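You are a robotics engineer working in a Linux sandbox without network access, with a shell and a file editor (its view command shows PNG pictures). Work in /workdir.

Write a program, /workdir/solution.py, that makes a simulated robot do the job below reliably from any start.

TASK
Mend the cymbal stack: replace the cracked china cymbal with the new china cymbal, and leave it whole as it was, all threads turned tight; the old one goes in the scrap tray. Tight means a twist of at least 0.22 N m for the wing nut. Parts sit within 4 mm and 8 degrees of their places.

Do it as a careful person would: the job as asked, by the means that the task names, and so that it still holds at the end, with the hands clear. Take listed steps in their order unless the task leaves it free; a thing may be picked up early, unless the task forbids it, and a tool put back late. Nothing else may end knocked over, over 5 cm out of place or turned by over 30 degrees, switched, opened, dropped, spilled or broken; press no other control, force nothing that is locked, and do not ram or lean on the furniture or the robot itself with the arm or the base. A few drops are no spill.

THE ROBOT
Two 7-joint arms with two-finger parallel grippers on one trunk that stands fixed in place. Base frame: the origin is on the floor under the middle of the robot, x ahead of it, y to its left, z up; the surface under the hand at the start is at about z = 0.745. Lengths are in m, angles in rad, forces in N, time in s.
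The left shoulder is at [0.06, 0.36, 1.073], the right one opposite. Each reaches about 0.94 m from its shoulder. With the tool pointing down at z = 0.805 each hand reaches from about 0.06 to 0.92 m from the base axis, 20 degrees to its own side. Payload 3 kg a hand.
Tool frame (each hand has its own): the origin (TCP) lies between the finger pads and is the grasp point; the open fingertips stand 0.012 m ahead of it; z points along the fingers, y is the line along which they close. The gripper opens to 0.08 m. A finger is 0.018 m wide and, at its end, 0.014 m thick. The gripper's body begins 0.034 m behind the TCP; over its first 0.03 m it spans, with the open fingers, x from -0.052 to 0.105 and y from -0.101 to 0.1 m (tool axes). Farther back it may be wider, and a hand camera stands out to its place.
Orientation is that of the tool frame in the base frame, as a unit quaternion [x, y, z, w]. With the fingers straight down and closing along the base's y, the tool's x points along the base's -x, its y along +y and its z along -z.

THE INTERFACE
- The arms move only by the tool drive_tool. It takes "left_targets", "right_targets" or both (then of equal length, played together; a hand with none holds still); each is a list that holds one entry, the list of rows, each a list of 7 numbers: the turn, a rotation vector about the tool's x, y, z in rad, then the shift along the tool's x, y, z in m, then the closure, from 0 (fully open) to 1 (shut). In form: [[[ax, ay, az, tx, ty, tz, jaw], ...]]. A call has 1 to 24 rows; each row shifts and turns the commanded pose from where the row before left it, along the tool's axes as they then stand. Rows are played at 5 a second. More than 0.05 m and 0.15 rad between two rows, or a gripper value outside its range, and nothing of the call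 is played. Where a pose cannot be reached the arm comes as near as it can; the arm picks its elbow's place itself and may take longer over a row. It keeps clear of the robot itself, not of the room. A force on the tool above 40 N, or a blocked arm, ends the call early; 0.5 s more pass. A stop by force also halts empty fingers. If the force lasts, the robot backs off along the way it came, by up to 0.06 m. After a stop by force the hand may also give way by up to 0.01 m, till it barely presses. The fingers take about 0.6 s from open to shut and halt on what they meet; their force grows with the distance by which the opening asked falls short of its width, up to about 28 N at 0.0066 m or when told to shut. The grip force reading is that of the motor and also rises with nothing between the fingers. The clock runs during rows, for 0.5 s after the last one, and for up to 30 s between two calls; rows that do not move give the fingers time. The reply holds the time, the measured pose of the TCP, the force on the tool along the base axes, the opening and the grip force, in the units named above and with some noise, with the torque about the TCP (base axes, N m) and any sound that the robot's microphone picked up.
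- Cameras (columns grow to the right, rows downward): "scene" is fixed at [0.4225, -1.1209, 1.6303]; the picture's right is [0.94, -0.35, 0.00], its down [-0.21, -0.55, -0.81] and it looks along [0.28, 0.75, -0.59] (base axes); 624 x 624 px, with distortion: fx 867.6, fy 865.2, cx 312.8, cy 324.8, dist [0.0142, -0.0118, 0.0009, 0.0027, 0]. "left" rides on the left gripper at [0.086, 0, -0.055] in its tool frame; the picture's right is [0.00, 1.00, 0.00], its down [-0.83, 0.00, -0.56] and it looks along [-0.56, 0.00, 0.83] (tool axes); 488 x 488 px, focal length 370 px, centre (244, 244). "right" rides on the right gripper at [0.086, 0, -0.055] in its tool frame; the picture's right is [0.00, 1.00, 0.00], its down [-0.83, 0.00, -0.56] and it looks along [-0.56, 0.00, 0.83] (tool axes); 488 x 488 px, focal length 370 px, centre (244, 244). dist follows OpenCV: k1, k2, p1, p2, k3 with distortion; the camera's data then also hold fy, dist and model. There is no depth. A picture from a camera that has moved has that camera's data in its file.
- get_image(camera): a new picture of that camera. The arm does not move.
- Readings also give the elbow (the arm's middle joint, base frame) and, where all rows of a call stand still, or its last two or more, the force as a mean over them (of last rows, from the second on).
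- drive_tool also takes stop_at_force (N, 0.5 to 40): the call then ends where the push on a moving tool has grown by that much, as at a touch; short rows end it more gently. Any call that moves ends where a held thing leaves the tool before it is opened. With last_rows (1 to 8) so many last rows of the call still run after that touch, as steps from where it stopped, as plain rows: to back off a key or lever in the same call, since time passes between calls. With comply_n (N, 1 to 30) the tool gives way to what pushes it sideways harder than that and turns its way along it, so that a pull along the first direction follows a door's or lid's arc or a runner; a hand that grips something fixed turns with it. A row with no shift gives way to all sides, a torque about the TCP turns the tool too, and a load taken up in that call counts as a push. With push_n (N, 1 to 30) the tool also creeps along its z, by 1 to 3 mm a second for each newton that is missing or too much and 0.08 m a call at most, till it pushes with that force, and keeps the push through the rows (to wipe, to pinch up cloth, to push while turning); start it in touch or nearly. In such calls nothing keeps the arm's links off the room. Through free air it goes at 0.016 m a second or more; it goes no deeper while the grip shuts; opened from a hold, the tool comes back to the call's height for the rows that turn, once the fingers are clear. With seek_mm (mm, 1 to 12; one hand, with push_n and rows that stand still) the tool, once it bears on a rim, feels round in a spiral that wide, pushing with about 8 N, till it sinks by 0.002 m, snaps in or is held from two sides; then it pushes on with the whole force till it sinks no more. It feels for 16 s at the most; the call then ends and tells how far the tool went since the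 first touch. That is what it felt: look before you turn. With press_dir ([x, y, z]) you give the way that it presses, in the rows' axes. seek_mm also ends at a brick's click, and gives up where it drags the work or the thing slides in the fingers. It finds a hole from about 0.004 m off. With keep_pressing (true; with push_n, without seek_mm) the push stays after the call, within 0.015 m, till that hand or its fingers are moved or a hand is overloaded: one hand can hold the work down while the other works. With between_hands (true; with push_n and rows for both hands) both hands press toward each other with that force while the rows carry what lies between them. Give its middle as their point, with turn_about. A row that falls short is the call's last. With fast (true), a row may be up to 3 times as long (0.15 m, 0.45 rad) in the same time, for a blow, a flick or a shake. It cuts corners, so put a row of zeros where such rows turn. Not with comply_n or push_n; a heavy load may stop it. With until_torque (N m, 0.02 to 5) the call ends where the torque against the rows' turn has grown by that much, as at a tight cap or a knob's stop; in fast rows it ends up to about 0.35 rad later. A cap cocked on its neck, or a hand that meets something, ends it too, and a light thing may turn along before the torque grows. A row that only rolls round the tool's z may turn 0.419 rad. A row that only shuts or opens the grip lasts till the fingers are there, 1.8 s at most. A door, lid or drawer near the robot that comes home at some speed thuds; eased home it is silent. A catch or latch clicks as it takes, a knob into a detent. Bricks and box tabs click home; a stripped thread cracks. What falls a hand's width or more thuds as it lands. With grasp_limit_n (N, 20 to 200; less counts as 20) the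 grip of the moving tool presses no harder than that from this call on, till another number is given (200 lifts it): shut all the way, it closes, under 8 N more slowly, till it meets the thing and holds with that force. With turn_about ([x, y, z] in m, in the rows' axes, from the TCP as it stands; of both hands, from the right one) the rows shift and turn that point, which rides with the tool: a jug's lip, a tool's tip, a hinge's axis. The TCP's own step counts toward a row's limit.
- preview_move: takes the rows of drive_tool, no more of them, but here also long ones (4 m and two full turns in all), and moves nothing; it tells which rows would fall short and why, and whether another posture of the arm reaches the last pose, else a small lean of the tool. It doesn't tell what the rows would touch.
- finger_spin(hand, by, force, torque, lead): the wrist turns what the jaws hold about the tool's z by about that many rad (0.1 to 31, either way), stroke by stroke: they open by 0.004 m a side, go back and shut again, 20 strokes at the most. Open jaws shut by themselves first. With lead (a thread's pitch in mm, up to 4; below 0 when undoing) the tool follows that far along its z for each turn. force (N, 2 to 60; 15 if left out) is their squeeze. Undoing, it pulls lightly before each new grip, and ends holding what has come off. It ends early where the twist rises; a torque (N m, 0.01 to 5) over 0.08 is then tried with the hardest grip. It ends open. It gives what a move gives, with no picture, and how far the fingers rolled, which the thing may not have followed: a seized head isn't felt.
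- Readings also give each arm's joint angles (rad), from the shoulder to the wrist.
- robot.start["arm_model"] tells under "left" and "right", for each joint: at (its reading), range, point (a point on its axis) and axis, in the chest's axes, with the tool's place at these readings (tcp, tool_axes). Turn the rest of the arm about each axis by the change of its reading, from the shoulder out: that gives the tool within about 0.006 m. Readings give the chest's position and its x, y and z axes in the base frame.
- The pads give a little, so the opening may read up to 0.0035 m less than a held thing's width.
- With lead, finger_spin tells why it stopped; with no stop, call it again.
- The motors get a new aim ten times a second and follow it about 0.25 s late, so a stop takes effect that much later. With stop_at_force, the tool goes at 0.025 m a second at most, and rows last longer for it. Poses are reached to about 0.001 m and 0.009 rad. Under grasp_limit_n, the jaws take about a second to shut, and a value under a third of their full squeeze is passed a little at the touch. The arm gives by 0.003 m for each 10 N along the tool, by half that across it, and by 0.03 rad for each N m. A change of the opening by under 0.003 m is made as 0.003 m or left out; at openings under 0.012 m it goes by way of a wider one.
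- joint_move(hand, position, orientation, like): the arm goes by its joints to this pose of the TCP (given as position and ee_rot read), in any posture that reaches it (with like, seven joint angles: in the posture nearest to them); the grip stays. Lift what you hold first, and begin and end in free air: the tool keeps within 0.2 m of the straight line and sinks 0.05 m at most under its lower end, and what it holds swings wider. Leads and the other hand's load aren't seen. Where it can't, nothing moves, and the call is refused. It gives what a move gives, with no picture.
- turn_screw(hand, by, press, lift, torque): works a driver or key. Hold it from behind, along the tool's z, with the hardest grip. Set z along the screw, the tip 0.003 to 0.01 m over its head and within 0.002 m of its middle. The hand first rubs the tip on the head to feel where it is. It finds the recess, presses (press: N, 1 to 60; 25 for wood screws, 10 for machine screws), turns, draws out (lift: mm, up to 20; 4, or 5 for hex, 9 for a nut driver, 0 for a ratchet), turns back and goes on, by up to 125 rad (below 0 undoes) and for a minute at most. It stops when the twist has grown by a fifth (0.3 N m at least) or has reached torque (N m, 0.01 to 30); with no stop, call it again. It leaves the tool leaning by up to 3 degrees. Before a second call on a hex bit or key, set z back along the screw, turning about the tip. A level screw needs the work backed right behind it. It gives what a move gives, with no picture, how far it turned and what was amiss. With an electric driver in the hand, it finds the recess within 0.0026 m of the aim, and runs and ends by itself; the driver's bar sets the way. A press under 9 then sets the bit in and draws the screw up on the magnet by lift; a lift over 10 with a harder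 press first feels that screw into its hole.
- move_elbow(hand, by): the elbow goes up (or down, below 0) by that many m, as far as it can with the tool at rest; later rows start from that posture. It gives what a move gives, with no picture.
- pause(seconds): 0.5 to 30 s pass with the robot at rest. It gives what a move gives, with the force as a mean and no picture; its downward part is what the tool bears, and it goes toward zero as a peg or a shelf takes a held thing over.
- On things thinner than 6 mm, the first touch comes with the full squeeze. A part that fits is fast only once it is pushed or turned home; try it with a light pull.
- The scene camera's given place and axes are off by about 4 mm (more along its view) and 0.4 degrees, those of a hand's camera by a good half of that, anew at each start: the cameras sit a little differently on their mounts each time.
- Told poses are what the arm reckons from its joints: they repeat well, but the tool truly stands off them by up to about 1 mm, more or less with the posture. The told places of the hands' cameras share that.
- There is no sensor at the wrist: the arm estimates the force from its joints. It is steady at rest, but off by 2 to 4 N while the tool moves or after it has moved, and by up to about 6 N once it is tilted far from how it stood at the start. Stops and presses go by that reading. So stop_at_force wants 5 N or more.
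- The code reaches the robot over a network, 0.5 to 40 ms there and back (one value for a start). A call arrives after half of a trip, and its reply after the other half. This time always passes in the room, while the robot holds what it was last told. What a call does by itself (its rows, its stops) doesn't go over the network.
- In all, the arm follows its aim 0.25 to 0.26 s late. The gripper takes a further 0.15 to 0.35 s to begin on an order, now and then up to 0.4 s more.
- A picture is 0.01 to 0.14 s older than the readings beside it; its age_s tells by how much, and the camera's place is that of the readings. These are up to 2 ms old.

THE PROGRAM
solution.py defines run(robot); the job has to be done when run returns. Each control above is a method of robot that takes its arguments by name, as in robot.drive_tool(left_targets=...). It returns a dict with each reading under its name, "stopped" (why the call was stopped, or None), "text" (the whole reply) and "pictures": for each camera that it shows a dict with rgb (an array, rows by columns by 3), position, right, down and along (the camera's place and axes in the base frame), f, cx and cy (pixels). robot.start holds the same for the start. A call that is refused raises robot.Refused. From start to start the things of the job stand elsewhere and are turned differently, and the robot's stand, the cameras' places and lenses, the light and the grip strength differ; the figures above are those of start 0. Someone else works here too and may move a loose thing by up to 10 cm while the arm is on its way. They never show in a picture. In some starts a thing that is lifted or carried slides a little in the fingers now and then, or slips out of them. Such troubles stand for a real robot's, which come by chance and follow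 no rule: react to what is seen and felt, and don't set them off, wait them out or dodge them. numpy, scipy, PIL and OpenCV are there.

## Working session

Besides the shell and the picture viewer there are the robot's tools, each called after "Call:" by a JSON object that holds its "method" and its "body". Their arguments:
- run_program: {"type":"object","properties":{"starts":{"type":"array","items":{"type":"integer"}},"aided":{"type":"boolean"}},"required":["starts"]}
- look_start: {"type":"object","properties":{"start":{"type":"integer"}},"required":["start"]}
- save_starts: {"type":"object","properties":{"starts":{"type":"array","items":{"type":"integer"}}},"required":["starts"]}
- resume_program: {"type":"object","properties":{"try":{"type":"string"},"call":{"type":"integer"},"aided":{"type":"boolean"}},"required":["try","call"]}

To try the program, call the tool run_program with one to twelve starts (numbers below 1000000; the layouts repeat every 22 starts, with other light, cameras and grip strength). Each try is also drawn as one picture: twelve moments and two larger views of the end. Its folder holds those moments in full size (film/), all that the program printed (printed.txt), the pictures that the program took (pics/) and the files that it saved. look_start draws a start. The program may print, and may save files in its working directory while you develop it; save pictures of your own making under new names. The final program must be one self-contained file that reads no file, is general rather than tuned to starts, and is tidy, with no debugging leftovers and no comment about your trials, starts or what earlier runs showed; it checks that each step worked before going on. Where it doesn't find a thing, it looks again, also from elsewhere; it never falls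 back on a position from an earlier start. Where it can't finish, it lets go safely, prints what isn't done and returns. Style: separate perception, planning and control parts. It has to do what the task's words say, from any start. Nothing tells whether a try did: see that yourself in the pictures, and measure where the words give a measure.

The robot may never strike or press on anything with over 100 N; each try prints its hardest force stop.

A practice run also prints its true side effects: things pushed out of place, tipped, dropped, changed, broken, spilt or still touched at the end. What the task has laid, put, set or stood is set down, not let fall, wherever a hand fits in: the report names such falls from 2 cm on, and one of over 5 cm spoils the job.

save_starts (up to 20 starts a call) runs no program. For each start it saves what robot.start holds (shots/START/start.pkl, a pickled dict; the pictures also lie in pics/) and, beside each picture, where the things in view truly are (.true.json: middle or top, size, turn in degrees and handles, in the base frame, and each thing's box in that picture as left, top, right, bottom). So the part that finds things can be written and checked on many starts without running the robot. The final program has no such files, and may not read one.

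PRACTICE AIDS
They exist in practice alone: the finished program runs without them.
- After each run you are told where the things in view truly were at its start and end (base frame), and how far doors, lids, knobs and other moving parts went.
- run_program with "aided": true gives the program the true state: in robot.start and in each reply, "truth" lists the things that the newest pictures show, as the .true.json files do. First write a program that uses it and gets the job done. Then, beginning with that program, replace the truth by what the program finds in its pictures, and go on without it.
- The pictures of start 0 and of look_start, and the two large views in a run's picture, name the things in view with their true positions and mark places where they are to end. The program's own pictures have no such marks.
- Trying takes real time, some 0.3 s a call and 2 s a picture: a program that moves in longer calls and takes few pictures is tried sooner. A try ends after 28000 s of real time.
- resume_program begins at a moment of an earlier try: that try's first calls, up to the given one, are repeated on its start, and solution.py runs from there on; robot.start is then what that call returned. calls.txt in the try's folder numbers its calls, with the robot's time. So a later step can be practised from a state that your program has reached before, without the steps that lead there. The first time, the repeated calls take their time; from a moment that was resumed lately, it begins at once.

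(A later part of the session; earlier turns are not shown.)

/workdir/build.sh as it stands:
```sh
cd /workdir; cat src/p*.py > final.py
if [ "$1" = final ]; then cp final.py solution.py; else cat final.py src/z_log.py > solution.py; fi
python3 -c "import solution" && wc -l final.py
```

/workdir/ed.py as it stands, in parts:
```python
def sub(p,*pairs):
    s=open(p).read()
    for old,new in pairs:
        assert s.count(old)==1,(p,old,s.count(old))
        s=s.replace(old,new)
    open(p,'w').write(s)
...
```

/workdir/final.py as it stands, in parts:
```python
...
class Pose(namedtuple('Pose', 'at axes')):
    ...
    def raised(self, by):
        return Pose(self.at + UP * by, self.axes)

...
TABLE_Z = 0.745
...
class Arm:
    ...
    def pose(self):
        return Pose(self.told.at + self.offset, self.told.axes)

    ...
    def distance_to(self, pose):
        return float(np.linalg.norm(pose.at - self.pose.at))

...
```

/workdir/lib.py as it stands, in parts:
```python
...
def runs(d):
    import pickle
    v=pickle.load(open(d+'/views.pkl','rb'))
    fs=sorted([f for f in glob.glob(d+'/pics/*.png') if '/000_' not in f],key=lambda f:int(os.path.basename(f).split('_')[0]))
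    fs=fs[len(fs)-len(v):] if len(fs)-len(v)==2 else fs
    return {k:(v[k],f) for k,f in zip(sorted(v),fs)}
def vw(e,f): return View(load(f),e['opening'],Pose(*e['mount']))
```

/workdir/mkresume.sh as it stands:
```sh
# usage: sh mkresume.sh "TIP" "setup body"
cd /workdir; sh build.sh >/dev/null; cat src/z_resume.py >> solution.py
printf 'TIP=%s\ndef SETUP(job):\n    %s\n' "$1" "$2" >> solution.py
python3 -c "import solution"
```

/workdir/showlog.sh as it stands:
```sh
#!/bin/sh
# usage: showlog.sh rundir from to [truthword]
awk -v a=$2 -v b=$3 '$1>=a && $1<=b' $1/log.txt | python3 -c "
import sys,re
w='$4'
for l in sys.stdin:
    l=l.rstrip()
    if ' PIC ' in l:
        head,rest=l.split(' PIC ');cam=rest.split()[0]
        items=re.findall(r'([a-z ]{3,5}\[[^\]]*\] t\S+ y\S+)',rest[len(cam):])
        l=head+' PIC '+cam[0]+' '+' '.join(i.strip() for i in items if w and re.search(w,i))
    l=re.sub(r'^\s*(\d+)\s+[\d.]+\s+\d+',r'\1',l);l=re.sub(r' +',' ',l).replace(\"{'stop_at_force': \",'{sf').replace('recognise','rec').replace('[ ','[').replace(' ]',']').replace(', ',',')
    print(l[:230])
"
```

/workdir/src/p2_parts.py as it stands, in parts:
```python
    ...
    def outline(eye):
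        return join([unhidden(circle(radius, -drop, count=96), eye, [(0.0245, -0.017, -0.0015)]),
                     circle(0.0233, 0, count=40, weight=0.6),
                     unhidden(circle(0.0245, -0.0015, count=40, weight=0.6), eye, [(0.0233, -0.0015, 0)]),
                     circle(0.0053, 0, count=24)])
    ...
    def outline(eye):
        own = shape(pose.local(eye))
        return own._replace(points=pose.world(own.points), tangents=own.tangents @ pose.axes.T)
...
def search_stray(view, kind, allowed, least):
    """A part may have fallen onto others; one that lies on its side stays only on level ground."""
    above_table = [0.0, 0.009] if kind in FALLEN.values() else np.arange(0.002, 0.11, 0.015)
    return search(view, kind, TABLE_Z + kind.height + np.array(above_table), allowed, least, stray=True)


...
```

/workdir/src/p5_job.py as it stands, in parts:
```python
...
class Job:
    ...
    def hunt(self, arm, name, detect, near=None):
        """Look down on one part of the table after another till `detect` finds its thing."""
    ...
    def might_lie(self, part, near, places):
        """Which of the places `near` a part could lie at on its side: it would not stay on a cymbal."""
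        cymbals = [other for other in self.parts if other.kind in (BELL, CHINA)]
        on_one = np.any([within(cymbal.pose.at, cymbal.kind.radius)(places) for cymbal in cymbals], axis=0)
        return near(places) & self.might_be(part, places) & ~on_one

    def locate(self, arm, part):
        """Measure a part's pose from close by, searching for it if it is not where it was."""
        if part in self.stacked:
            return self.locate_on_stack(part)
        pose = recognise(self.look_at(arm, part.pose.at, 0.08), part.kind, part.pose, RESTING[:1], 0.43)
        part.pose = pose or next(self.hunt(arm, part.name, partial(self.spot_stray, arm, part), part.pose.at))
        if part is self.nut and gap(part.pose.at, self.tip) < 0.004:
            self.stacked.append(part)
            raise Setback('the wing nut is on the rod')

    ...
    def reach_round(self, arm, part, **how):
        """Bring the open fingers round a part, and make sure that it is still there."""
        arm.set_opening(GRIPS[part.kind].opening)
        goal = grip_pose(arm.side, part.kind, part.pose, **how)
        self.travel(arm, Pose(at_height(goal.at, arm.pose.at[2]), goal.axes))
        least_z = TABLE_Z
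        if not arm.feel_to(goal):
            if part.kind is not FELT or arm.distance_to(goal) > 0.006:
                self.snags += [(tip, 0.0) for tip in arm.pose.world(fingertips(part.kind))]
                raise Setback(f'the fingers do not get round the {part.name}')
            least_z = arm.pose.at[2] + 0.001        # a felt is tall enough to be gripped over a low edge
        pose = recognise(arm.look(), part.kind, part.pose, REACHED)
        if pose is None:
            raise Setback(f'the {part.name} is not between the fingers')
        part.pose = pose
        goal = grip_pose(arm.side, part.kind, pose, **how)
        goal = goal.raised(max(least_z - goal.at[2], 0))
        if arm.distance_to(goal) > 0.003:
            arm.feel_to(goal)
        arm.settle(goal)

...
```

Call:
{"method": "run_program", "body": {"starts": [71,72,73,74,75,76,77,78], "aided": true}}

```text
start 71: the program ran to its end; ended at 926 s after 670 calls; force stops 0; side effects: none; picture: runs/044_start71/film.png
truly, at the start (base frame, m): cymbal felt middle [0.785, 0.145, 0.845], turned -90.0 degrees; new china cymbal middle [0.81, -0.1, 0.796], turned -90.0 degrees; small bell cymbal middle [0.785, 0.145, 0.823], turned -90.0 degrees; wing nut middle [0.785, 0.145, 0.865], turned -90.0 degrees; cracked china cymbal middle [0.785, 0.145, 0.801], turned -90.0 degrees; scrap top [0.865, -0.327, 0.758], turned -90.0 degrees; table cymbal stand middle [0.785, 0.145, 0.81], turned -90.0 degrees; cymbal kit board middle [0.85, -0.1, 0.783], turned -90.0 degrees; scrap tray middle [0.865, -0.327, 0.766], turned -90.0 degrees
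truly, at the end (base frame, m): cymbal felt middle [0.785, 0.145, 0.844], turned -92.0 degrees; new china cymbal middle [0.785, 0.145, 0.8], turned -95.0 degrees; small bell cymbal middle [0.786, 0.145, 0.822], turned -92.0 degrees; wing nut middle [0.785, 0.144, 0.864], turned -88.0 degrees; cracked china cymbal middle [0.864, -0.328, 0.773], turned -136.0 degrees; scrap top [0.865, -0.327, 0.758], turned -90.0 degrees; scrap tray middle [0.865, -0.327, 0.766], turned -90.0 degrees; table cymbal stand middle [0.785, 0.144, 0.81], turned -91.0 degrees; yellow band t-shirt middle [0.962, 0.408, 0.78], its own corners (two of the hem, then the upper outer ends) [[1.004, 0.434, 0.746], [0.964, 0.397, 0.746], [0.849, 0.435, 0.746], [0.932, 0.444, 0.746]], the middle of its top edge [0.93, 0.429, 0.803], 16% lying open
The stack is mended, its nut bore 0.37 N m, and the cracked china is in the tray.
calls 670 sim 926.4 real 1804 167:middle felt slipped | DROP wing nut | 384:wing nut slipped | 402:wing nut lay on its side | twist -0.02 after 66 deg | twist 0.37 after 57 deg | twist 0.43 after 6 deg

start 72: the program ran to its end; ended at 903 s after 632 calls; force stops 0; side effects: none; picture: runs/044_start72/film.png
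truly, at the start (base frame, m): cymbal felt middle [0.785, 0.095, 0.845], turned -90.0 degrees; new china cymbal middle [0.81, -0.15, 0.796], turned -90.0 degrees; small bell cymbal middle [0.785, 0.095, 0.823], turned -90.0 degrees; wing nut middle [0.785, 0.095, 0.865], turned -90.0 degrees; cracked china cymbal middle [0.785, 0.095, 0.801], turned -90.0 degrees; scrap top [0.865, -0.377, 0.758], turned -90.0 degrees
truly, at the end (base frame, m): cymbal felt middle [0.786, 0.095, 0.844], turned -82.0 degrees; new china cymbal middle [0.787, 0.095, 0.799], turned -77.0 degrees; small bell cymbal middle [0.787, 0.094, 0.822], turned -92.0 degrees; wing nut middle [0.785, 0.095, 0.864], turned -89.0 degrees; cracked china cymbal middle [0.863, -0.377, 0.773], turned -136.0 degrees; scrap top [0.865, -0.377, 0.758], turned -90.0 degrees; scrap tray middle [0.865, -0.377, 0.766], turned -90.0 degrees; table cymbal stand middle [0.785, 0.095, 0.81], turned -91.0 degrees; cymbal kit board middle [0.85, -0.15, 0.783], turned -90.0 degrees; yellow band t-shirt middle [0.962, 0.358, 0.78], its own corners (two of the hem, then the upper outer ends) [[1.004, 0.385, 0.746], [0.964, 0.348, 0.746], [0.849, 0.385, 0.746], [0.932, 0.394, 0.746]], the middle of its top edge [0.93, 0.379, 0.803], 16% lying open
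The stack is mended, its nut bore 0.43 N m, and the cracked china is in the tray.
calls 632 sim 902.6 real 1560 DROP wing nut | 109:wing nut slipped | DROP new china | 255:new china slipped | 295:new china slipped | 390:['heard: thud'] | DROP top felt | 393:top felt slipped | twist 0.43 after 44 deg | twist 0.43 after 11 deg

start 73: the program ran to its end; ended at 1027 s after 760 calls; force stops 0; side effects: none; picture: runs/044_start73/film.png
truly, at the start (base frame, m): cymbal felt middle [0.835, 0.195, 0.845], turned -90.0 degrees; new china cymbal middle [0.86, -0.05, 0.796], turned -90.0 degrees; small bell cymbal middle [0.835, 0.195, 0.823], turned -90.0 degrees; wing nut middle [0.835, 0.195, 0.865], turned -90.0 degrees; cracked china cymbal middle [0.835, 0.195, 0.801], turned -90.0 degrees; scrap top [0.915, -0.277, 0.758], turned -90.0 degrees
truly, at the end (base frame, m): cymbal felt middle [0.836, 0.195, 0.844], turned -87.0 degrees; new china cymbal middle [0.836, 0.193, 0.8], turned -93.0 degrees; small bell cymbal middle [0.835, 0.195, 0.822], turned -93.0 degrees; wing nut middle [0.836, 0.195, 0.864], turned -148.0 degrees; cracked china cymbal middle [0.914, -0.276, 0.773], turned -129.0 degrees; scrap top [0.915, -0.277, 0.758], turned -90.0 degrees; table cymbal stand middle [0.836, 0.195, 0.81], turned -92.0 degrees; scrap tray middle [0.915, -0.277, 0.766], turned -90.0 degrees
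The stack is mended, its nut bore 0.41 N m, and the cracked china is in the tray.
calls 760 sim 1026.9 real 2109 DROP cracked china | 209:cracked china slipped | 352:['heard: thud'] | DROP top felt | 355:top felt slipped | 372:fingers do not get round top felt | twist 0.05 after 66 deg | twist 0.12 after 48 deg | twist 0.28 after 55 deg | twist 0.41 after 7 deg | twist 0.51 after 7 deg

start 74: the program ran to its end; ended at 708 s after 487 calls; force stops 0; side effects: none; picture: runs/044_start74/film.png
truly, at the start (base frame, m): cymbal felt middle [0.785, 0.095, 0.845], turned -90.0 degrees; new china cymbal middle [0.81, -0.15, 0.796], turned -90.0 degrees; small bell cymbal middle [0.785, 0.095, 0.823], turned -90.0 degrees; wing nut middle [0.785, 0.095, 0.865], turned -90.0 degrees; cracked china cymbal middle [0.785, 0.095, 0.801], turned -90.0 degrees; scrap top [0.865, -0.377, 0.758], turned -90.0 degrees; cymbal kit board middle [0.85, -0.15, 0.783], turned -90.0 degrees; scrap tray middle [0.865, -0.377, 0.766], turned -90.0 degrees
truly, at the end (base frame, m): cymbal felt middle [0.785, 0.095, 0.825], turned -81.0 degrees; cymbal felt middle [0.753, 0.217, 0.754], turned -72.0 degrees; new china cymbal middle [0.786, 0.094, 0.801], turned -89.0 degrees; small bell cymbal middle [0.786, 0.095, 0.823], turned -92.0 degrees; wing nut middle [0.744, 0.399, 0.756], turned -180.0 degrees; cracked china cymbal middle [0.864, -0.379, 0.773], turned -136.0 degrees; scrap top [0.865, -0.377, 0.758], turned -90.0 degrees; scrap tray middle [0.865, -0.377, 0.766], turned -90.0 degrees; table cymbal stand middle [0.786, 0.095, 0.81], turned -90.0 degrees; cymbal kit board middle [0.85, -0.15, 0.783], turned -90.0 degrees; yellow band t-shirt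 middle [0.962, 0.358, 0.78], its own corners (two of the hem, then the upper outer ends) [[1.004, 0.385, 0.746], [0.964, 0.348, 0.746], [0.849, 0.385, 0.746], [0.932, 0.394, 0.746]], the middle of its top edge [0.93, 0.379, 0.803], 16% lying open
Gave up putting on the top felt: the fingers do not get round the top felt. Not done: putting on the top felt, tightening the wing nut
calls 487 sim 708.3 real 918 DROP bell cymbal | 158:bell cymbal slipped | DROP cracked china | 221:cracked china slipped | 397:['heard: thud'] | DROP top felt | 400:top felt slipped | 415:fingers do not get round top felt | 426:fingers do not get round top felt | 437:fingers do not get round top felt | 448:fingers do not get round top felt | 460:fingers do not get round top felt | 472:fingers do not get round top felt | 483:fingers do not get round top felt

start 75: the program ran to its end; ended at 1016 s after 718 calls; force stops 0; side effects: none; picture: runs/044_start75/film.png
truly, at the start (base frame, m): cymbal felt middle [0.785, 0.095, 0.845], turned -90.0 degrees; new china cymbal middle [0.81, -0.15, 0.796], turned -90.0 degrees; small bell cymbal middle [0.785, 0.095, 0.823], turned -90.0 degrees; wing nut middle [0.785, 0.095, 0.865], turned -90.0 degrees; cracked china cymbal middle [0.785, 0.095, 0.801], turned -90.0 degrees; scrap top [0.865, -0.377, 0.758], turned -90.0 degrees; cymbal kit board middle [0.85, -0.15, 0.783], turned -90.0 degrees; table cymbal stand middle [0.785, 0.095, 0.81], turned -90.0 degrees
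truly, at the end (base frame, m): cymbal felt middle [0.783, 0.095, 0.844], turned -81.0 degrees; new china cymbal middle [0.782, 0.094, 0.8], turned -91.0 degrees; small bell cymbal middle [0.784, 0.094, 0.822], turned -92.0 degrees; wing nut middle [0.783, 0.094, 0.864], turned -71.0 degrees; cracked china cymbal middle [0.864, -0.376, 0.773], turned -136.0 degrees; scrap top [0.864, -0.378, 0.758], turned -90.0 degrees; scrap tray middle [0.864, -0.378, 0.766], turned -90.0 degrees; table cymbal stand middle [0.783, 0.094, 0.81], turned -91.0 degrees; cymbal kit board middle [0.849, -0.15, 0.783], turned -90.0 degrees; yellow band t-shirt middle [0.962, 0.358, 0.78], its own corners (two of the hem, then the upper outer ends) [[1.004, 0.384, 0.746], [0.964, 0.347, 0.746], [0.849, 0.385, 0.746], [0.932, 0.394, 0.746]], the middle of its top edge [0.93, 0.379, 0.803], 16% lying open
The stack is mended, its nut bore 0.57 N m, and the cracked china is in the tray.
calls 718 sim 1016.3 real 1797 DROP wing nut | 113:wing nut slipped | 130:grip on wing nut is not as wide as it should be | 175:['heard: thud'] | DROP top felt | 178:top felt slipped | 239:['heard: thud'] | DROP middle felt | 242:middle felt slipped | twist -0.19 after 67 deg | twist 0.62 after 62 deg | twist 0.57 after 7 deg

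start 76: the program ran to its end; ended at 919 s after 669 calls; force stops 0; side effects: none; picture: runs/044_start76/film.png
truly, at the start (base frame, m): cymbal felt middle [0.785, 0.145, 0.845], turned -90.0 degrees; new china cymbal middle [0.81, -0.1, 0.796], turned -90.0 degrees; small bell cymbal middle [0.785, 0.145, 0.823], turned -90.0 degrees; wing nut middle [0.785, 0.145, 0.865], turned -90.0 degrees; cracked china cymbal middle [0.785, 0.145, 0.801], turned -90.0 degrees; scrap top [0.865, -0.327, 0.758], turned -90.0 degrees; table cymbal stand middle [0.785, 0.145, 0.81], turned -90.0 degrees; cymbal kit board middle [0.85, -0.1, 0.783], turned -90.0 degrees
truly, at the end (base frame, m): cymbal felt middle [0.785, 0.146, 0.843], turned -110.0 degrees; new china cymbal middle [0.785, 0.147, 0.799], turned -97.0 degrees; small bell cymbal middle [0.786, 0.146, 0.821], turned -89.0 degrees; wing nut middle [0.785, 0.145, 0.863], turned -179.0 degrees; cracked china cymbal middle [0.864, -0.328, 0.773], turned -138.0 degrees; scrap top [0.865, -0.327, 0.758], turned -90.0 degrees; scrap tray middle [0.865, -0.327, 0.766], turned -90.0 degrees; table cymbal stand middle [0.785, 0.145, 0.81], turned -91.0 degrees; yellow band t-shirt middle [0.962, 0.408, 0.78], its own corners (two of the hem, then the upper outer ends) [[1.004, 0.434, 0.746], [0.964, 0.397, 0.746], [0.849, 0.435, 0.746], [0.932, 0.444, 0.746]], the middle of its top edge [0.93, 0.429, 0.803], 16% lying open
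The stack is mended, its nut bore 0.46 N m, and the cracked china is in the tray.
calls 669 sim 918.6 real 1659 130:['heard: thud'] | DROP top felt | 133:top felt slipped | slide4 | DROP cracked china | 220:cracked china slipped | DROP cracked china | 258:cracked china slipped | DROP top felt | 410:top felt slipped | twist -0.06 after 66 deg | twist 0.53 after 7 deg | twist 0.46 after 7 deg

start 77: the program ran to its end; ended at 1580 s after 436 calls; force stops 0; side effects: none; picture: runs/044_start77/film.png
truly, at the start (base frame, m): cymbal felt middle [0.785, 0.095, 0.845], turned -90.0 degrees; new china cymbal middle [0.81, -0.15, 0.796], turned -90.0 degrees; small bell cymbal middle [0.785, 0.095, 0.823], turned -90.0 degrees; wing nut middle [0.785, 0.095, 0.865], turned -90.0 degrees; cracked china cymbal middle [0.785, 0.095, 0.801], turned -90.0 degrees; scrap top [0.865, -0.377, 0.758], turned -90.0 degrees; cymbal kit board middle [0.85, -0.15, 0.783], turned -90.0 degrees; table cymbal stand middle [0.785, 0.095, 0.81], turned -90.0 degrees
truly, at the end (base frame, m): cymbal felt middle [0.785, 0.094, 0.845], turned -90.0 degrees; new china cymbal middle [0.81, -0.15, 0.796], turned -90.0 degrees; small bell cymbal middle [0.785, 0.094, 0.823], turned -90.0 degrees; wing nut middle [0.786, 0.155, 0.82], turned 33.0 degrees; cracked china cymbal middle [0.785, 0.094, 0.801], turned -90.0 degrees; scrap top [0.865, -0.377, 0.758], turned -90.0 degrees; scrap tray middle [0.865, -0.377, 0.766], turned -90.0 degrees; table cymbal stand middle [0.785, 0.095, 0.81], turned -90.0 degrees; cymbal kit board middle [0.85, -0.15, 0.783], turned -90.0 degrees; yellow band t-shirt middle [0.962, 0.358, 0.78], its own corners (two of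 the hem, then the upper outer ends) [[1.004, 0.384, 0.746], [0.964, 0.347, 0.746], [0.849, 0.385, 0.746], [0.932, 0.394, 0.746]], the middle of its top edge [0.93, 0.379, 0.803], 16% lying open
Gave up undoing the wing nut: the wing nut was not found. Not done: undoing the wing nut, taking off the top felt, taking off the bell cymbal, taking off the middle felt, taking off the cracked china, clearing the left hand, putting the cracked china in the scrap tray, fetching the new china, clearing the right hand, putting on the new china, putting on the middle felt, putting on the bell cymbal, putting on the top felt, tightening the wing nut
calls 436 sim 1579.8 real 2218 DROP wing nut | 111:wing nut slipped | 158:wing nut was not found | 164:unwind | 206:wing nut was not found | 250:wing nut was not found | 294:wing nut was not found | 336:unwind | 342:unwind | 346:wing nut was not found | 390:wing nut was not found | 434:wing nut was not found

start 78: the program ran to its end; ended at 927 s after 653 calls; force stops 0; side effects: none; picture: runs/044_start78/film.png
truly, at the start (base frame, m): cymbal felt middle [0.785, 0.095, 0.845], turned -90.0 degrees; new china cymbal middle [0.81, -0.15, 0.796], turned -90.0 degrees; small bell cymbal middle [0.785, 0.095, 0.823], turned -90.0 degrees; wing nut middle [0.785, 0.095, 0.865], turned -90.0 degrees; cracked china cymbal middle [0.785, 0.095, 0.801], turned -90.0 degrees; scrap top [0.865, -0.377, 0.758], turned -90.0 degrees; table cymbal stand middle [0.785, 0.095, 0.81], turned -90.0 degrees
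truly, at the end (base frame, m): cymbal felt middle [0.785, 0.093, 0.844], turned -80.0 degrees; new china cymbal middle [0.786, 0.093, 0.8], turned -93.0 degrees; small bell cymbal middle [0.786, 0.093, 0.822], turned -92.0 degrees; wing nut middle [0.785, 0.094, 0.864], turned -63.0 degrees; cracked china cymbal middle [0.864, -0.378, 0.773], turned -135.0 degrees; scrap top [0.865, -0.377, 0.758], turned -90.0 degrees; scrap tray middle [0.865, -0.377, 0.766], turned -90.0 degrees; table cymbal stand middle [0.785, 0.094, 0.81], turned -92.0 degrees; cymbal kit board middle [0.85, -0.15, 0.783], turned -90.0 degrees; yellow band t-shirt middle [0.962, 0.358, 0.78], its own corners (two of the hem, then the upper outer ends) [[1.004, 0.384, 0.746], [0.964, 0.347, 0.746], [0.849, 0.385, 0.746], [0.932, 0.394, 0.746]], the middle of its top edge [0.93, 0.379, 0.803], 16% lying open
The stack is mended, its nut bore 0.51 N m, and the cracked china is in the tray.
calls 653 sim 927.3 real 1708 130:['heard: thud'] | DROP top felt | 133:top felt slipped | DROP bell cymbal | 177:bell cymbal slipped | DROP middle felt | 218:middle felt slipped | 223:unwind | 231:unwind | 266:['heard: thud'] | DROP cracked china | 269:cracked china slipped | twist 0.67 after 64 deg | twist 0.51 after 12 deg
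```

```bash
cd /workdir; ./showlog.sh runs/044_start74 404 428 | cut -c1-150; cat > t1.py <<'EOF'
from lib import *
from PIL import Image
r=runs('runs/044_start74'); ks=[k for k in r if 404<=k<=426]; print(ks)
ims=[vw(*r[k]).rgb.astype(np.uint8) for k in ks[-1:]]
r=runs('runs/044_start77'); ks=[k for k in r if 111<=k<=125]; print(ks, [(t['centre'],t['tilt'],t['yaw']) for t in r[ks[1]][0]['truth'] if 'wing' in t['name']])
ims+=[vw(*r[k]).rgb.astype(np.uint8) for k in ks[1:3]]
Image.fromarray(np.hstack(ims)).save('m1.png')
EOF
python3 t1.py
```

```text
404 PIC l 
404 fit rec_rod [786.6 95. 867.2] d [-0.1 0.1 0.] tilt 0.0 yaw 0 score 0.61 seen 0.91
404 fit rec_rod [786.4 95. 867.2] d [-0.2 -0.1 0.] tilt 0.0 yaw 0 score 0.59 seen 1.00
404 >> locate top felt
405 l 5 [720.4 171.5 917.4] y-3.42 F [3.7,0.5,1.3] Mz 0.01 j [-0.859,0.031] w 0.0602 0.1
406 PIC l 
406 fit rec [740.7 171.4 765.4] d [-5.1 6.6 2.4] tilt 0.0 yaw 0 score 0.21 seen 1.00 tier 0 NONE
407 l 6 [707.2 175.1 1044.8] y-3.42 F [3.1,1.8,0.5] Mz -0.07 j [-0.504,0.248] w 0.0602 0.0
408 PIC l 
408 search 0.009 None
408 search 0.0175 (array([753.9,219. ,755.9]),0,0)
409 l 6 [725. 224.7 917.1] y-3.35 F [1.0,0.8,1.4] Mz -0.02 j [-0.878,0.028] w 0.0602 0.0
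410 PIC l 
410 search 0.009 None
410 fit rec [753.6 217.8 759.7] d [-0.3 -1.2 3.8] tilt 0.0 yaw 0 score 0.64 seen 1.00 tier 0
410 swing -0.6
410 >> reach_round top felt
411 l 1 [725. 224.8 917.4] y-3.34 F [1.0,0.8,1.5] Mz -0.01 j [-0.876,0.028] w 0.0602 0.0
412 l 9 [750.6 219.5 917.7] y-3.94 F [0.1,1.9,1.1] Mz -0.03 j [-0.733,0.302] w 0.0602 0.1
413 l 24 [750.4 220. 800.2] y-3.94 F [1.5,1.3,1.2] Mz -0.05 j [-0.934,0.162] w 0.0602 0.1 {sf8}
414 l 9 [750.2 219.8 769.2] y-3.94 F [2.2,1.6,2.2] Mz -0.07 j [-0.956,0.12] w 0.0603 0.0 {sf8} ['stopped in row 9 (left hand): the force on the tool c
415 l 6 [750.6 220.3 768.8] y-3.94 F [1.7,2.7,2.5] Mz -0.1 j [-0.955,0.126] w 0.0601 0.0 {sf8} ['stopped in row 4 (left hand): the force on the tool c
415 !! SETBACK the fingers do not get round the top felt
415 >> free_hand
416 l 24 [751.1 220.9 885.8] y-3.94 F [2.1,1.3,-1.7] Mz -0.15 j [-0.869,0.283] w 0.0602 0.0 {sf12}
417 l 7 [750.4 220.4 914.5] y-3.94 F [2.5,1.9,0.3] Mz -0.13 j [-0.841,0.326] w 0.0602 0.0 {sf12}
417 >> free_hand
417 >> put_on top felt
417 >> fetch top felt
417 >> sight_stack
418 l 8 [782.2 95.8 916.8] y-3.49 F [3.7,2.9,1.8] Mz -0.2 j [-0.983,0.276] w 0.0602 0.0
419 PIC l 
419 fit rec_rod [786.7 95. 867.2] d [0.3 0. 0.] tilt 0.0 yaw 0 score 0.61 seen 0.91
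419 fit rec_rod [786.4 94.9 867.2] d [-0.2 -0.1 0.] tilt 0.0 yaw 0 score 0.58 seen 1.00
419 >> locate top felt
420 l 6 [726.1 222.7 916.7] y-3.35 F [1.8,0.5,-0.1] Mz 0.05 j [-1.108,0.079] w 0.0602 0.1
421 PIC l 
421 fit rec [753.4 217.7 760.] d [-0.2 -0. 0.3] tilt 0.0 yaw 0 score 0.66 seen 1.00 tier 0
421 swing -0.3
421 >> reach_round top felt
422 l 1 [726.1 222.4 916.7] y-3.35 F [1.8,0.5,-0.2] Mz 0.05 j [-1.108,0.08] w 0.0602 0.1
423 l 6 [749.6 219.1 917.2] y-3.64 F [1.5,2.9,0.3] Mz -0.14 j [-0.923,0.166] w 0.0602 0.0
424 l 24 [749. 219. 800.2] y-3.64 F [3.9,0.5,2.2] Mz -0.07 j [-1.096,-0.044] w 0.0602 0.0 {sf8}
425 l 9 [749.1 218.4 768.7] y-3.65 F [3.3,0.9,3.7] Mz -0.11 j [-1.119,-0.093] w 0.0603 0.1 {sf8} ['stopped in row 9 (left hand): the force on the tool
426 l 5 [749.1 218.7 768.5] y-3.65 F [2.3,0.6,4.2] Mz -0.12 j [-1.121,-0.091] w 0.0603 0.4 {sf8} ['stopped in row 4 (left hand): the force on the tool
426 !! SETBACK the fingers do not get round the top felt
426 >> free_hand
427 l 24 [748.9 218.7 885.3] y-3.65 F [1.6,0.3,1.8] Mz 0.14 j [-0.997,0.12] w 0.0602 0.1 {sf12}
428 l 7 [749. 218.9 914.8] y-3.65 F [2.0,1.0,0.8] Mz 0.06 j [-0.948,0.173] w 0.0602 0.1 {sf12}
428 >> free_hand
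428 >> put_on top felt
428 >> fetch top felt
428 >> sight_stack
[404, 406, 408, 410, 419, 421]
[111, 116, 118, 120, 122, 124] [([0.786, 0.155, 0.82], 118, 33.0)]
```

View /workdir/m1.png

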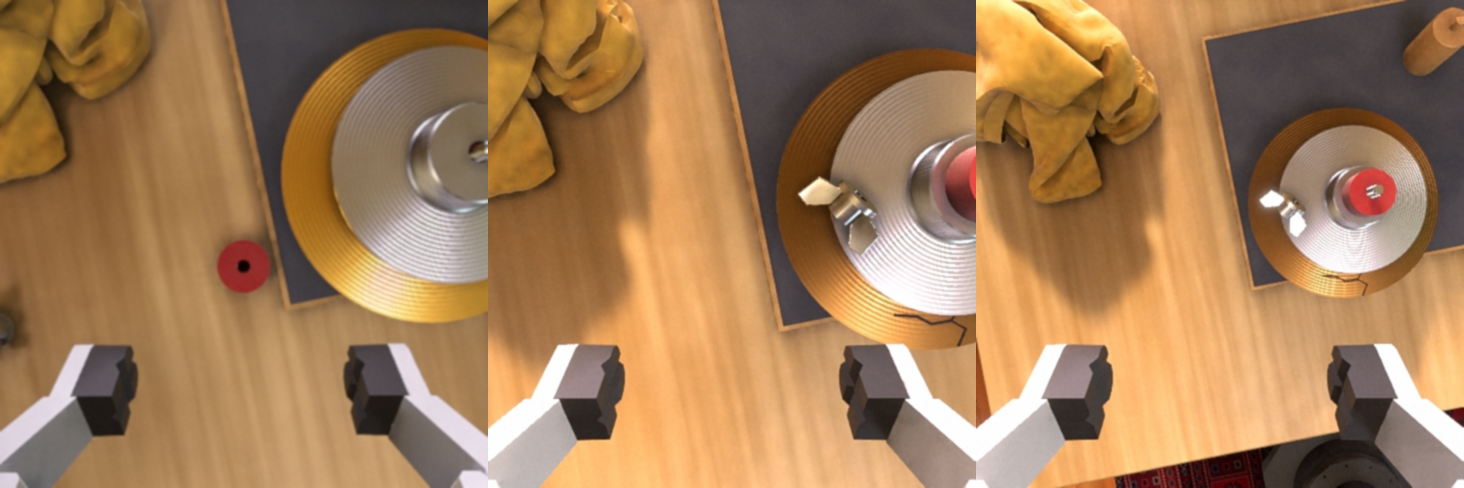

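```bash
cd /workdir; python3 - <<'EOF'
from ed import *
sub('src/p5_job.py',
 ('''        part.pose = pose or next(self.hunt(arm, part.name, partial(self.spot_stray, arm, part), part.pose.at))
''','''        pose = pose or next(self.hunt(arm, part.name, partial(self.spot_stray, arm, part), part.pose.at))
        part.pose = pose.raised(max(TABLE_Z + part.kind.height - 0.001 - pose.at[2], 0))
'''),
 ("arm.distance_to(goal) > 0.006:", "arm.distance_to(goal) > 0.007:"),
 ("Which of the places `near` a part could lie at on its side: it would not stay on a cymbal.", "Which of the places `near` a part could be stood up at: not on a cymbal, whose grooves fit any outline."))
sub('src/p2_parts.py', ("one that lies on its side stays only on level ground.", "one that lies on its side is sought on the table and the board."))
EOF
sh mkresume.sh "[0.7865,0.095,0.867]" "job.stacked=[job.new,job.middle_felt,job.bell]; job.note_stacked_poses(); job.cracked.pose=upright([0.865,-0.377,0.787]); lost(job, job.top_felt); return [partial(job.put_on, job.top_felt)]"
```

```text
(no output)
```

Call:
{"method": "resume_program", "body": {"try": "044_start74", "call": 402, "aided": true}}

```text
start 74: the program ran to its end; ended at 590 s after 38 calls; force stops 0; side effects: none; picture: runs/045_start74/film.png
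truly, at the start (base frame, m): cymbal felt middle [0.785, 0.095, 0.845], turned -90.0 degrees; new china cymbal middle [0.81, -0.15, 0.796], turned -90.0 degrees; small bell cymbal middle [0.785, 0.095, 0.823], turned -90.0 degrees; wing nut middle [0.785, 0.095, 0.865], turned -90.0 degrees; cracked china cymbal middle [0.785, 0.095, 0.801], turned -90.0 degrees; scrap top [0.865, -0.377, 0.758], turned -90.0 degrees; cymbal kit board middle [0.85, -0.15, 0.783], turned -90.0 degrees; scrap tray middle [0.865, -0.377, 0.766], turned -90.0 degrees
truly, at the end (base frame, m): cymbal felt middle [0.786, 0.095, 0.845], turned -50.0 degrees; new china cymbal middle [0.785, 0.095, 0.801], turned -90.0 degrees; small bell cymbal middle [0.786, 0.094, 0.823], turned -99.0 degrees; cracked china cymbal middle [0.864, -0.379, 0.773], turned -136.0 degrees; scrap top [0.865, -0.377, 0.758], turned -90.0 degrees; scrap tray middle [0.865, -0.377, 0.766], turned -90.0 degrees; table cymbal stand middle [0.785, 0.095, 0.81], turned -90.0 degrees; cymbal kit board middle [0.85, -0.15, 0.783], turned -90.0 degrees; yellow band t-shirt middle [0.962, 0.358, 0.78], its own corners (two of the hem, then the upper outer ends) [[1.004, 0.385, 0.746], [0.964, 0.348, 0.746], [0.849, 0.385, 0.746], [0.932, 0.394, 0.746]], the middle of its top edge [0.93, 0.379, 0.803], 16% lying open
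step -> None
calls 38 sim 589.7 real 737
```

```bash
cd /workdir; sh build.sh final; awk 'length>120{print FILENAME": "FNR": "length}' solution.py; python3 - <<'EOF'
import ast,re
s=open('solution.py').read(); t=ast.parse(s)
names=set()
for n in ast.walk(t):
    if isinstance(n,(ast.FunctionDef,ast.ClassDef)): names.add(n.name)
    if isinstance(n,ast.Name) and isinstance(n.ctx,ast.Store): names.add(n.id)
    if isinstance(n,ast.Attribute) and isinstance(n.ctx,ast.Store): names.add(n.attr)
    if isinstance(n,ast.alias): names.add(n.asname or n.name)
    if isinstance(n,ast.arg): names.add(n.arg)
print('used once:',[n for n in names if len(re.findall(r'\b'+n+r'\b',s))<2])
for f in ast.walk(t):
    if isinstance(f,ast.FunctionDef):
        st={n.id for n in ast.walk(f) if isinstance(n,ast.Name) and isinstance(n.ctx,ast.Store)}|{a.arg for a in f.args.args}
        ld={n.id for n in ast.walk(f) if isinstance(n,ast.Name) and isinstance(n.ctx,ast.Load)}
        u=st-ld-{'_','self'}
        if u: print(f.name,u)
EOF
grep -n -i -E "truth|open\(|debug|trial|start [0-9]|pickle|print\(" solution.py; rm -rf src_v7; cp -r src src_v7; md5sum solution.py
```

```text
1376 final.py
used once: ['run']
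finger_outline {'eye'}
tray_outline {'eye'}
1371:            print(f'Gave up {name}: {setback}. Not done:', ', '.join(name for name, _ in steps[index:]))
1374:        print(f'The stack is mended, its nut bore {min(job.twists):.2f} N m, and the cracked china is in the tray.')
04e96b435374d103598c5845ffa23d53  solution.py
```

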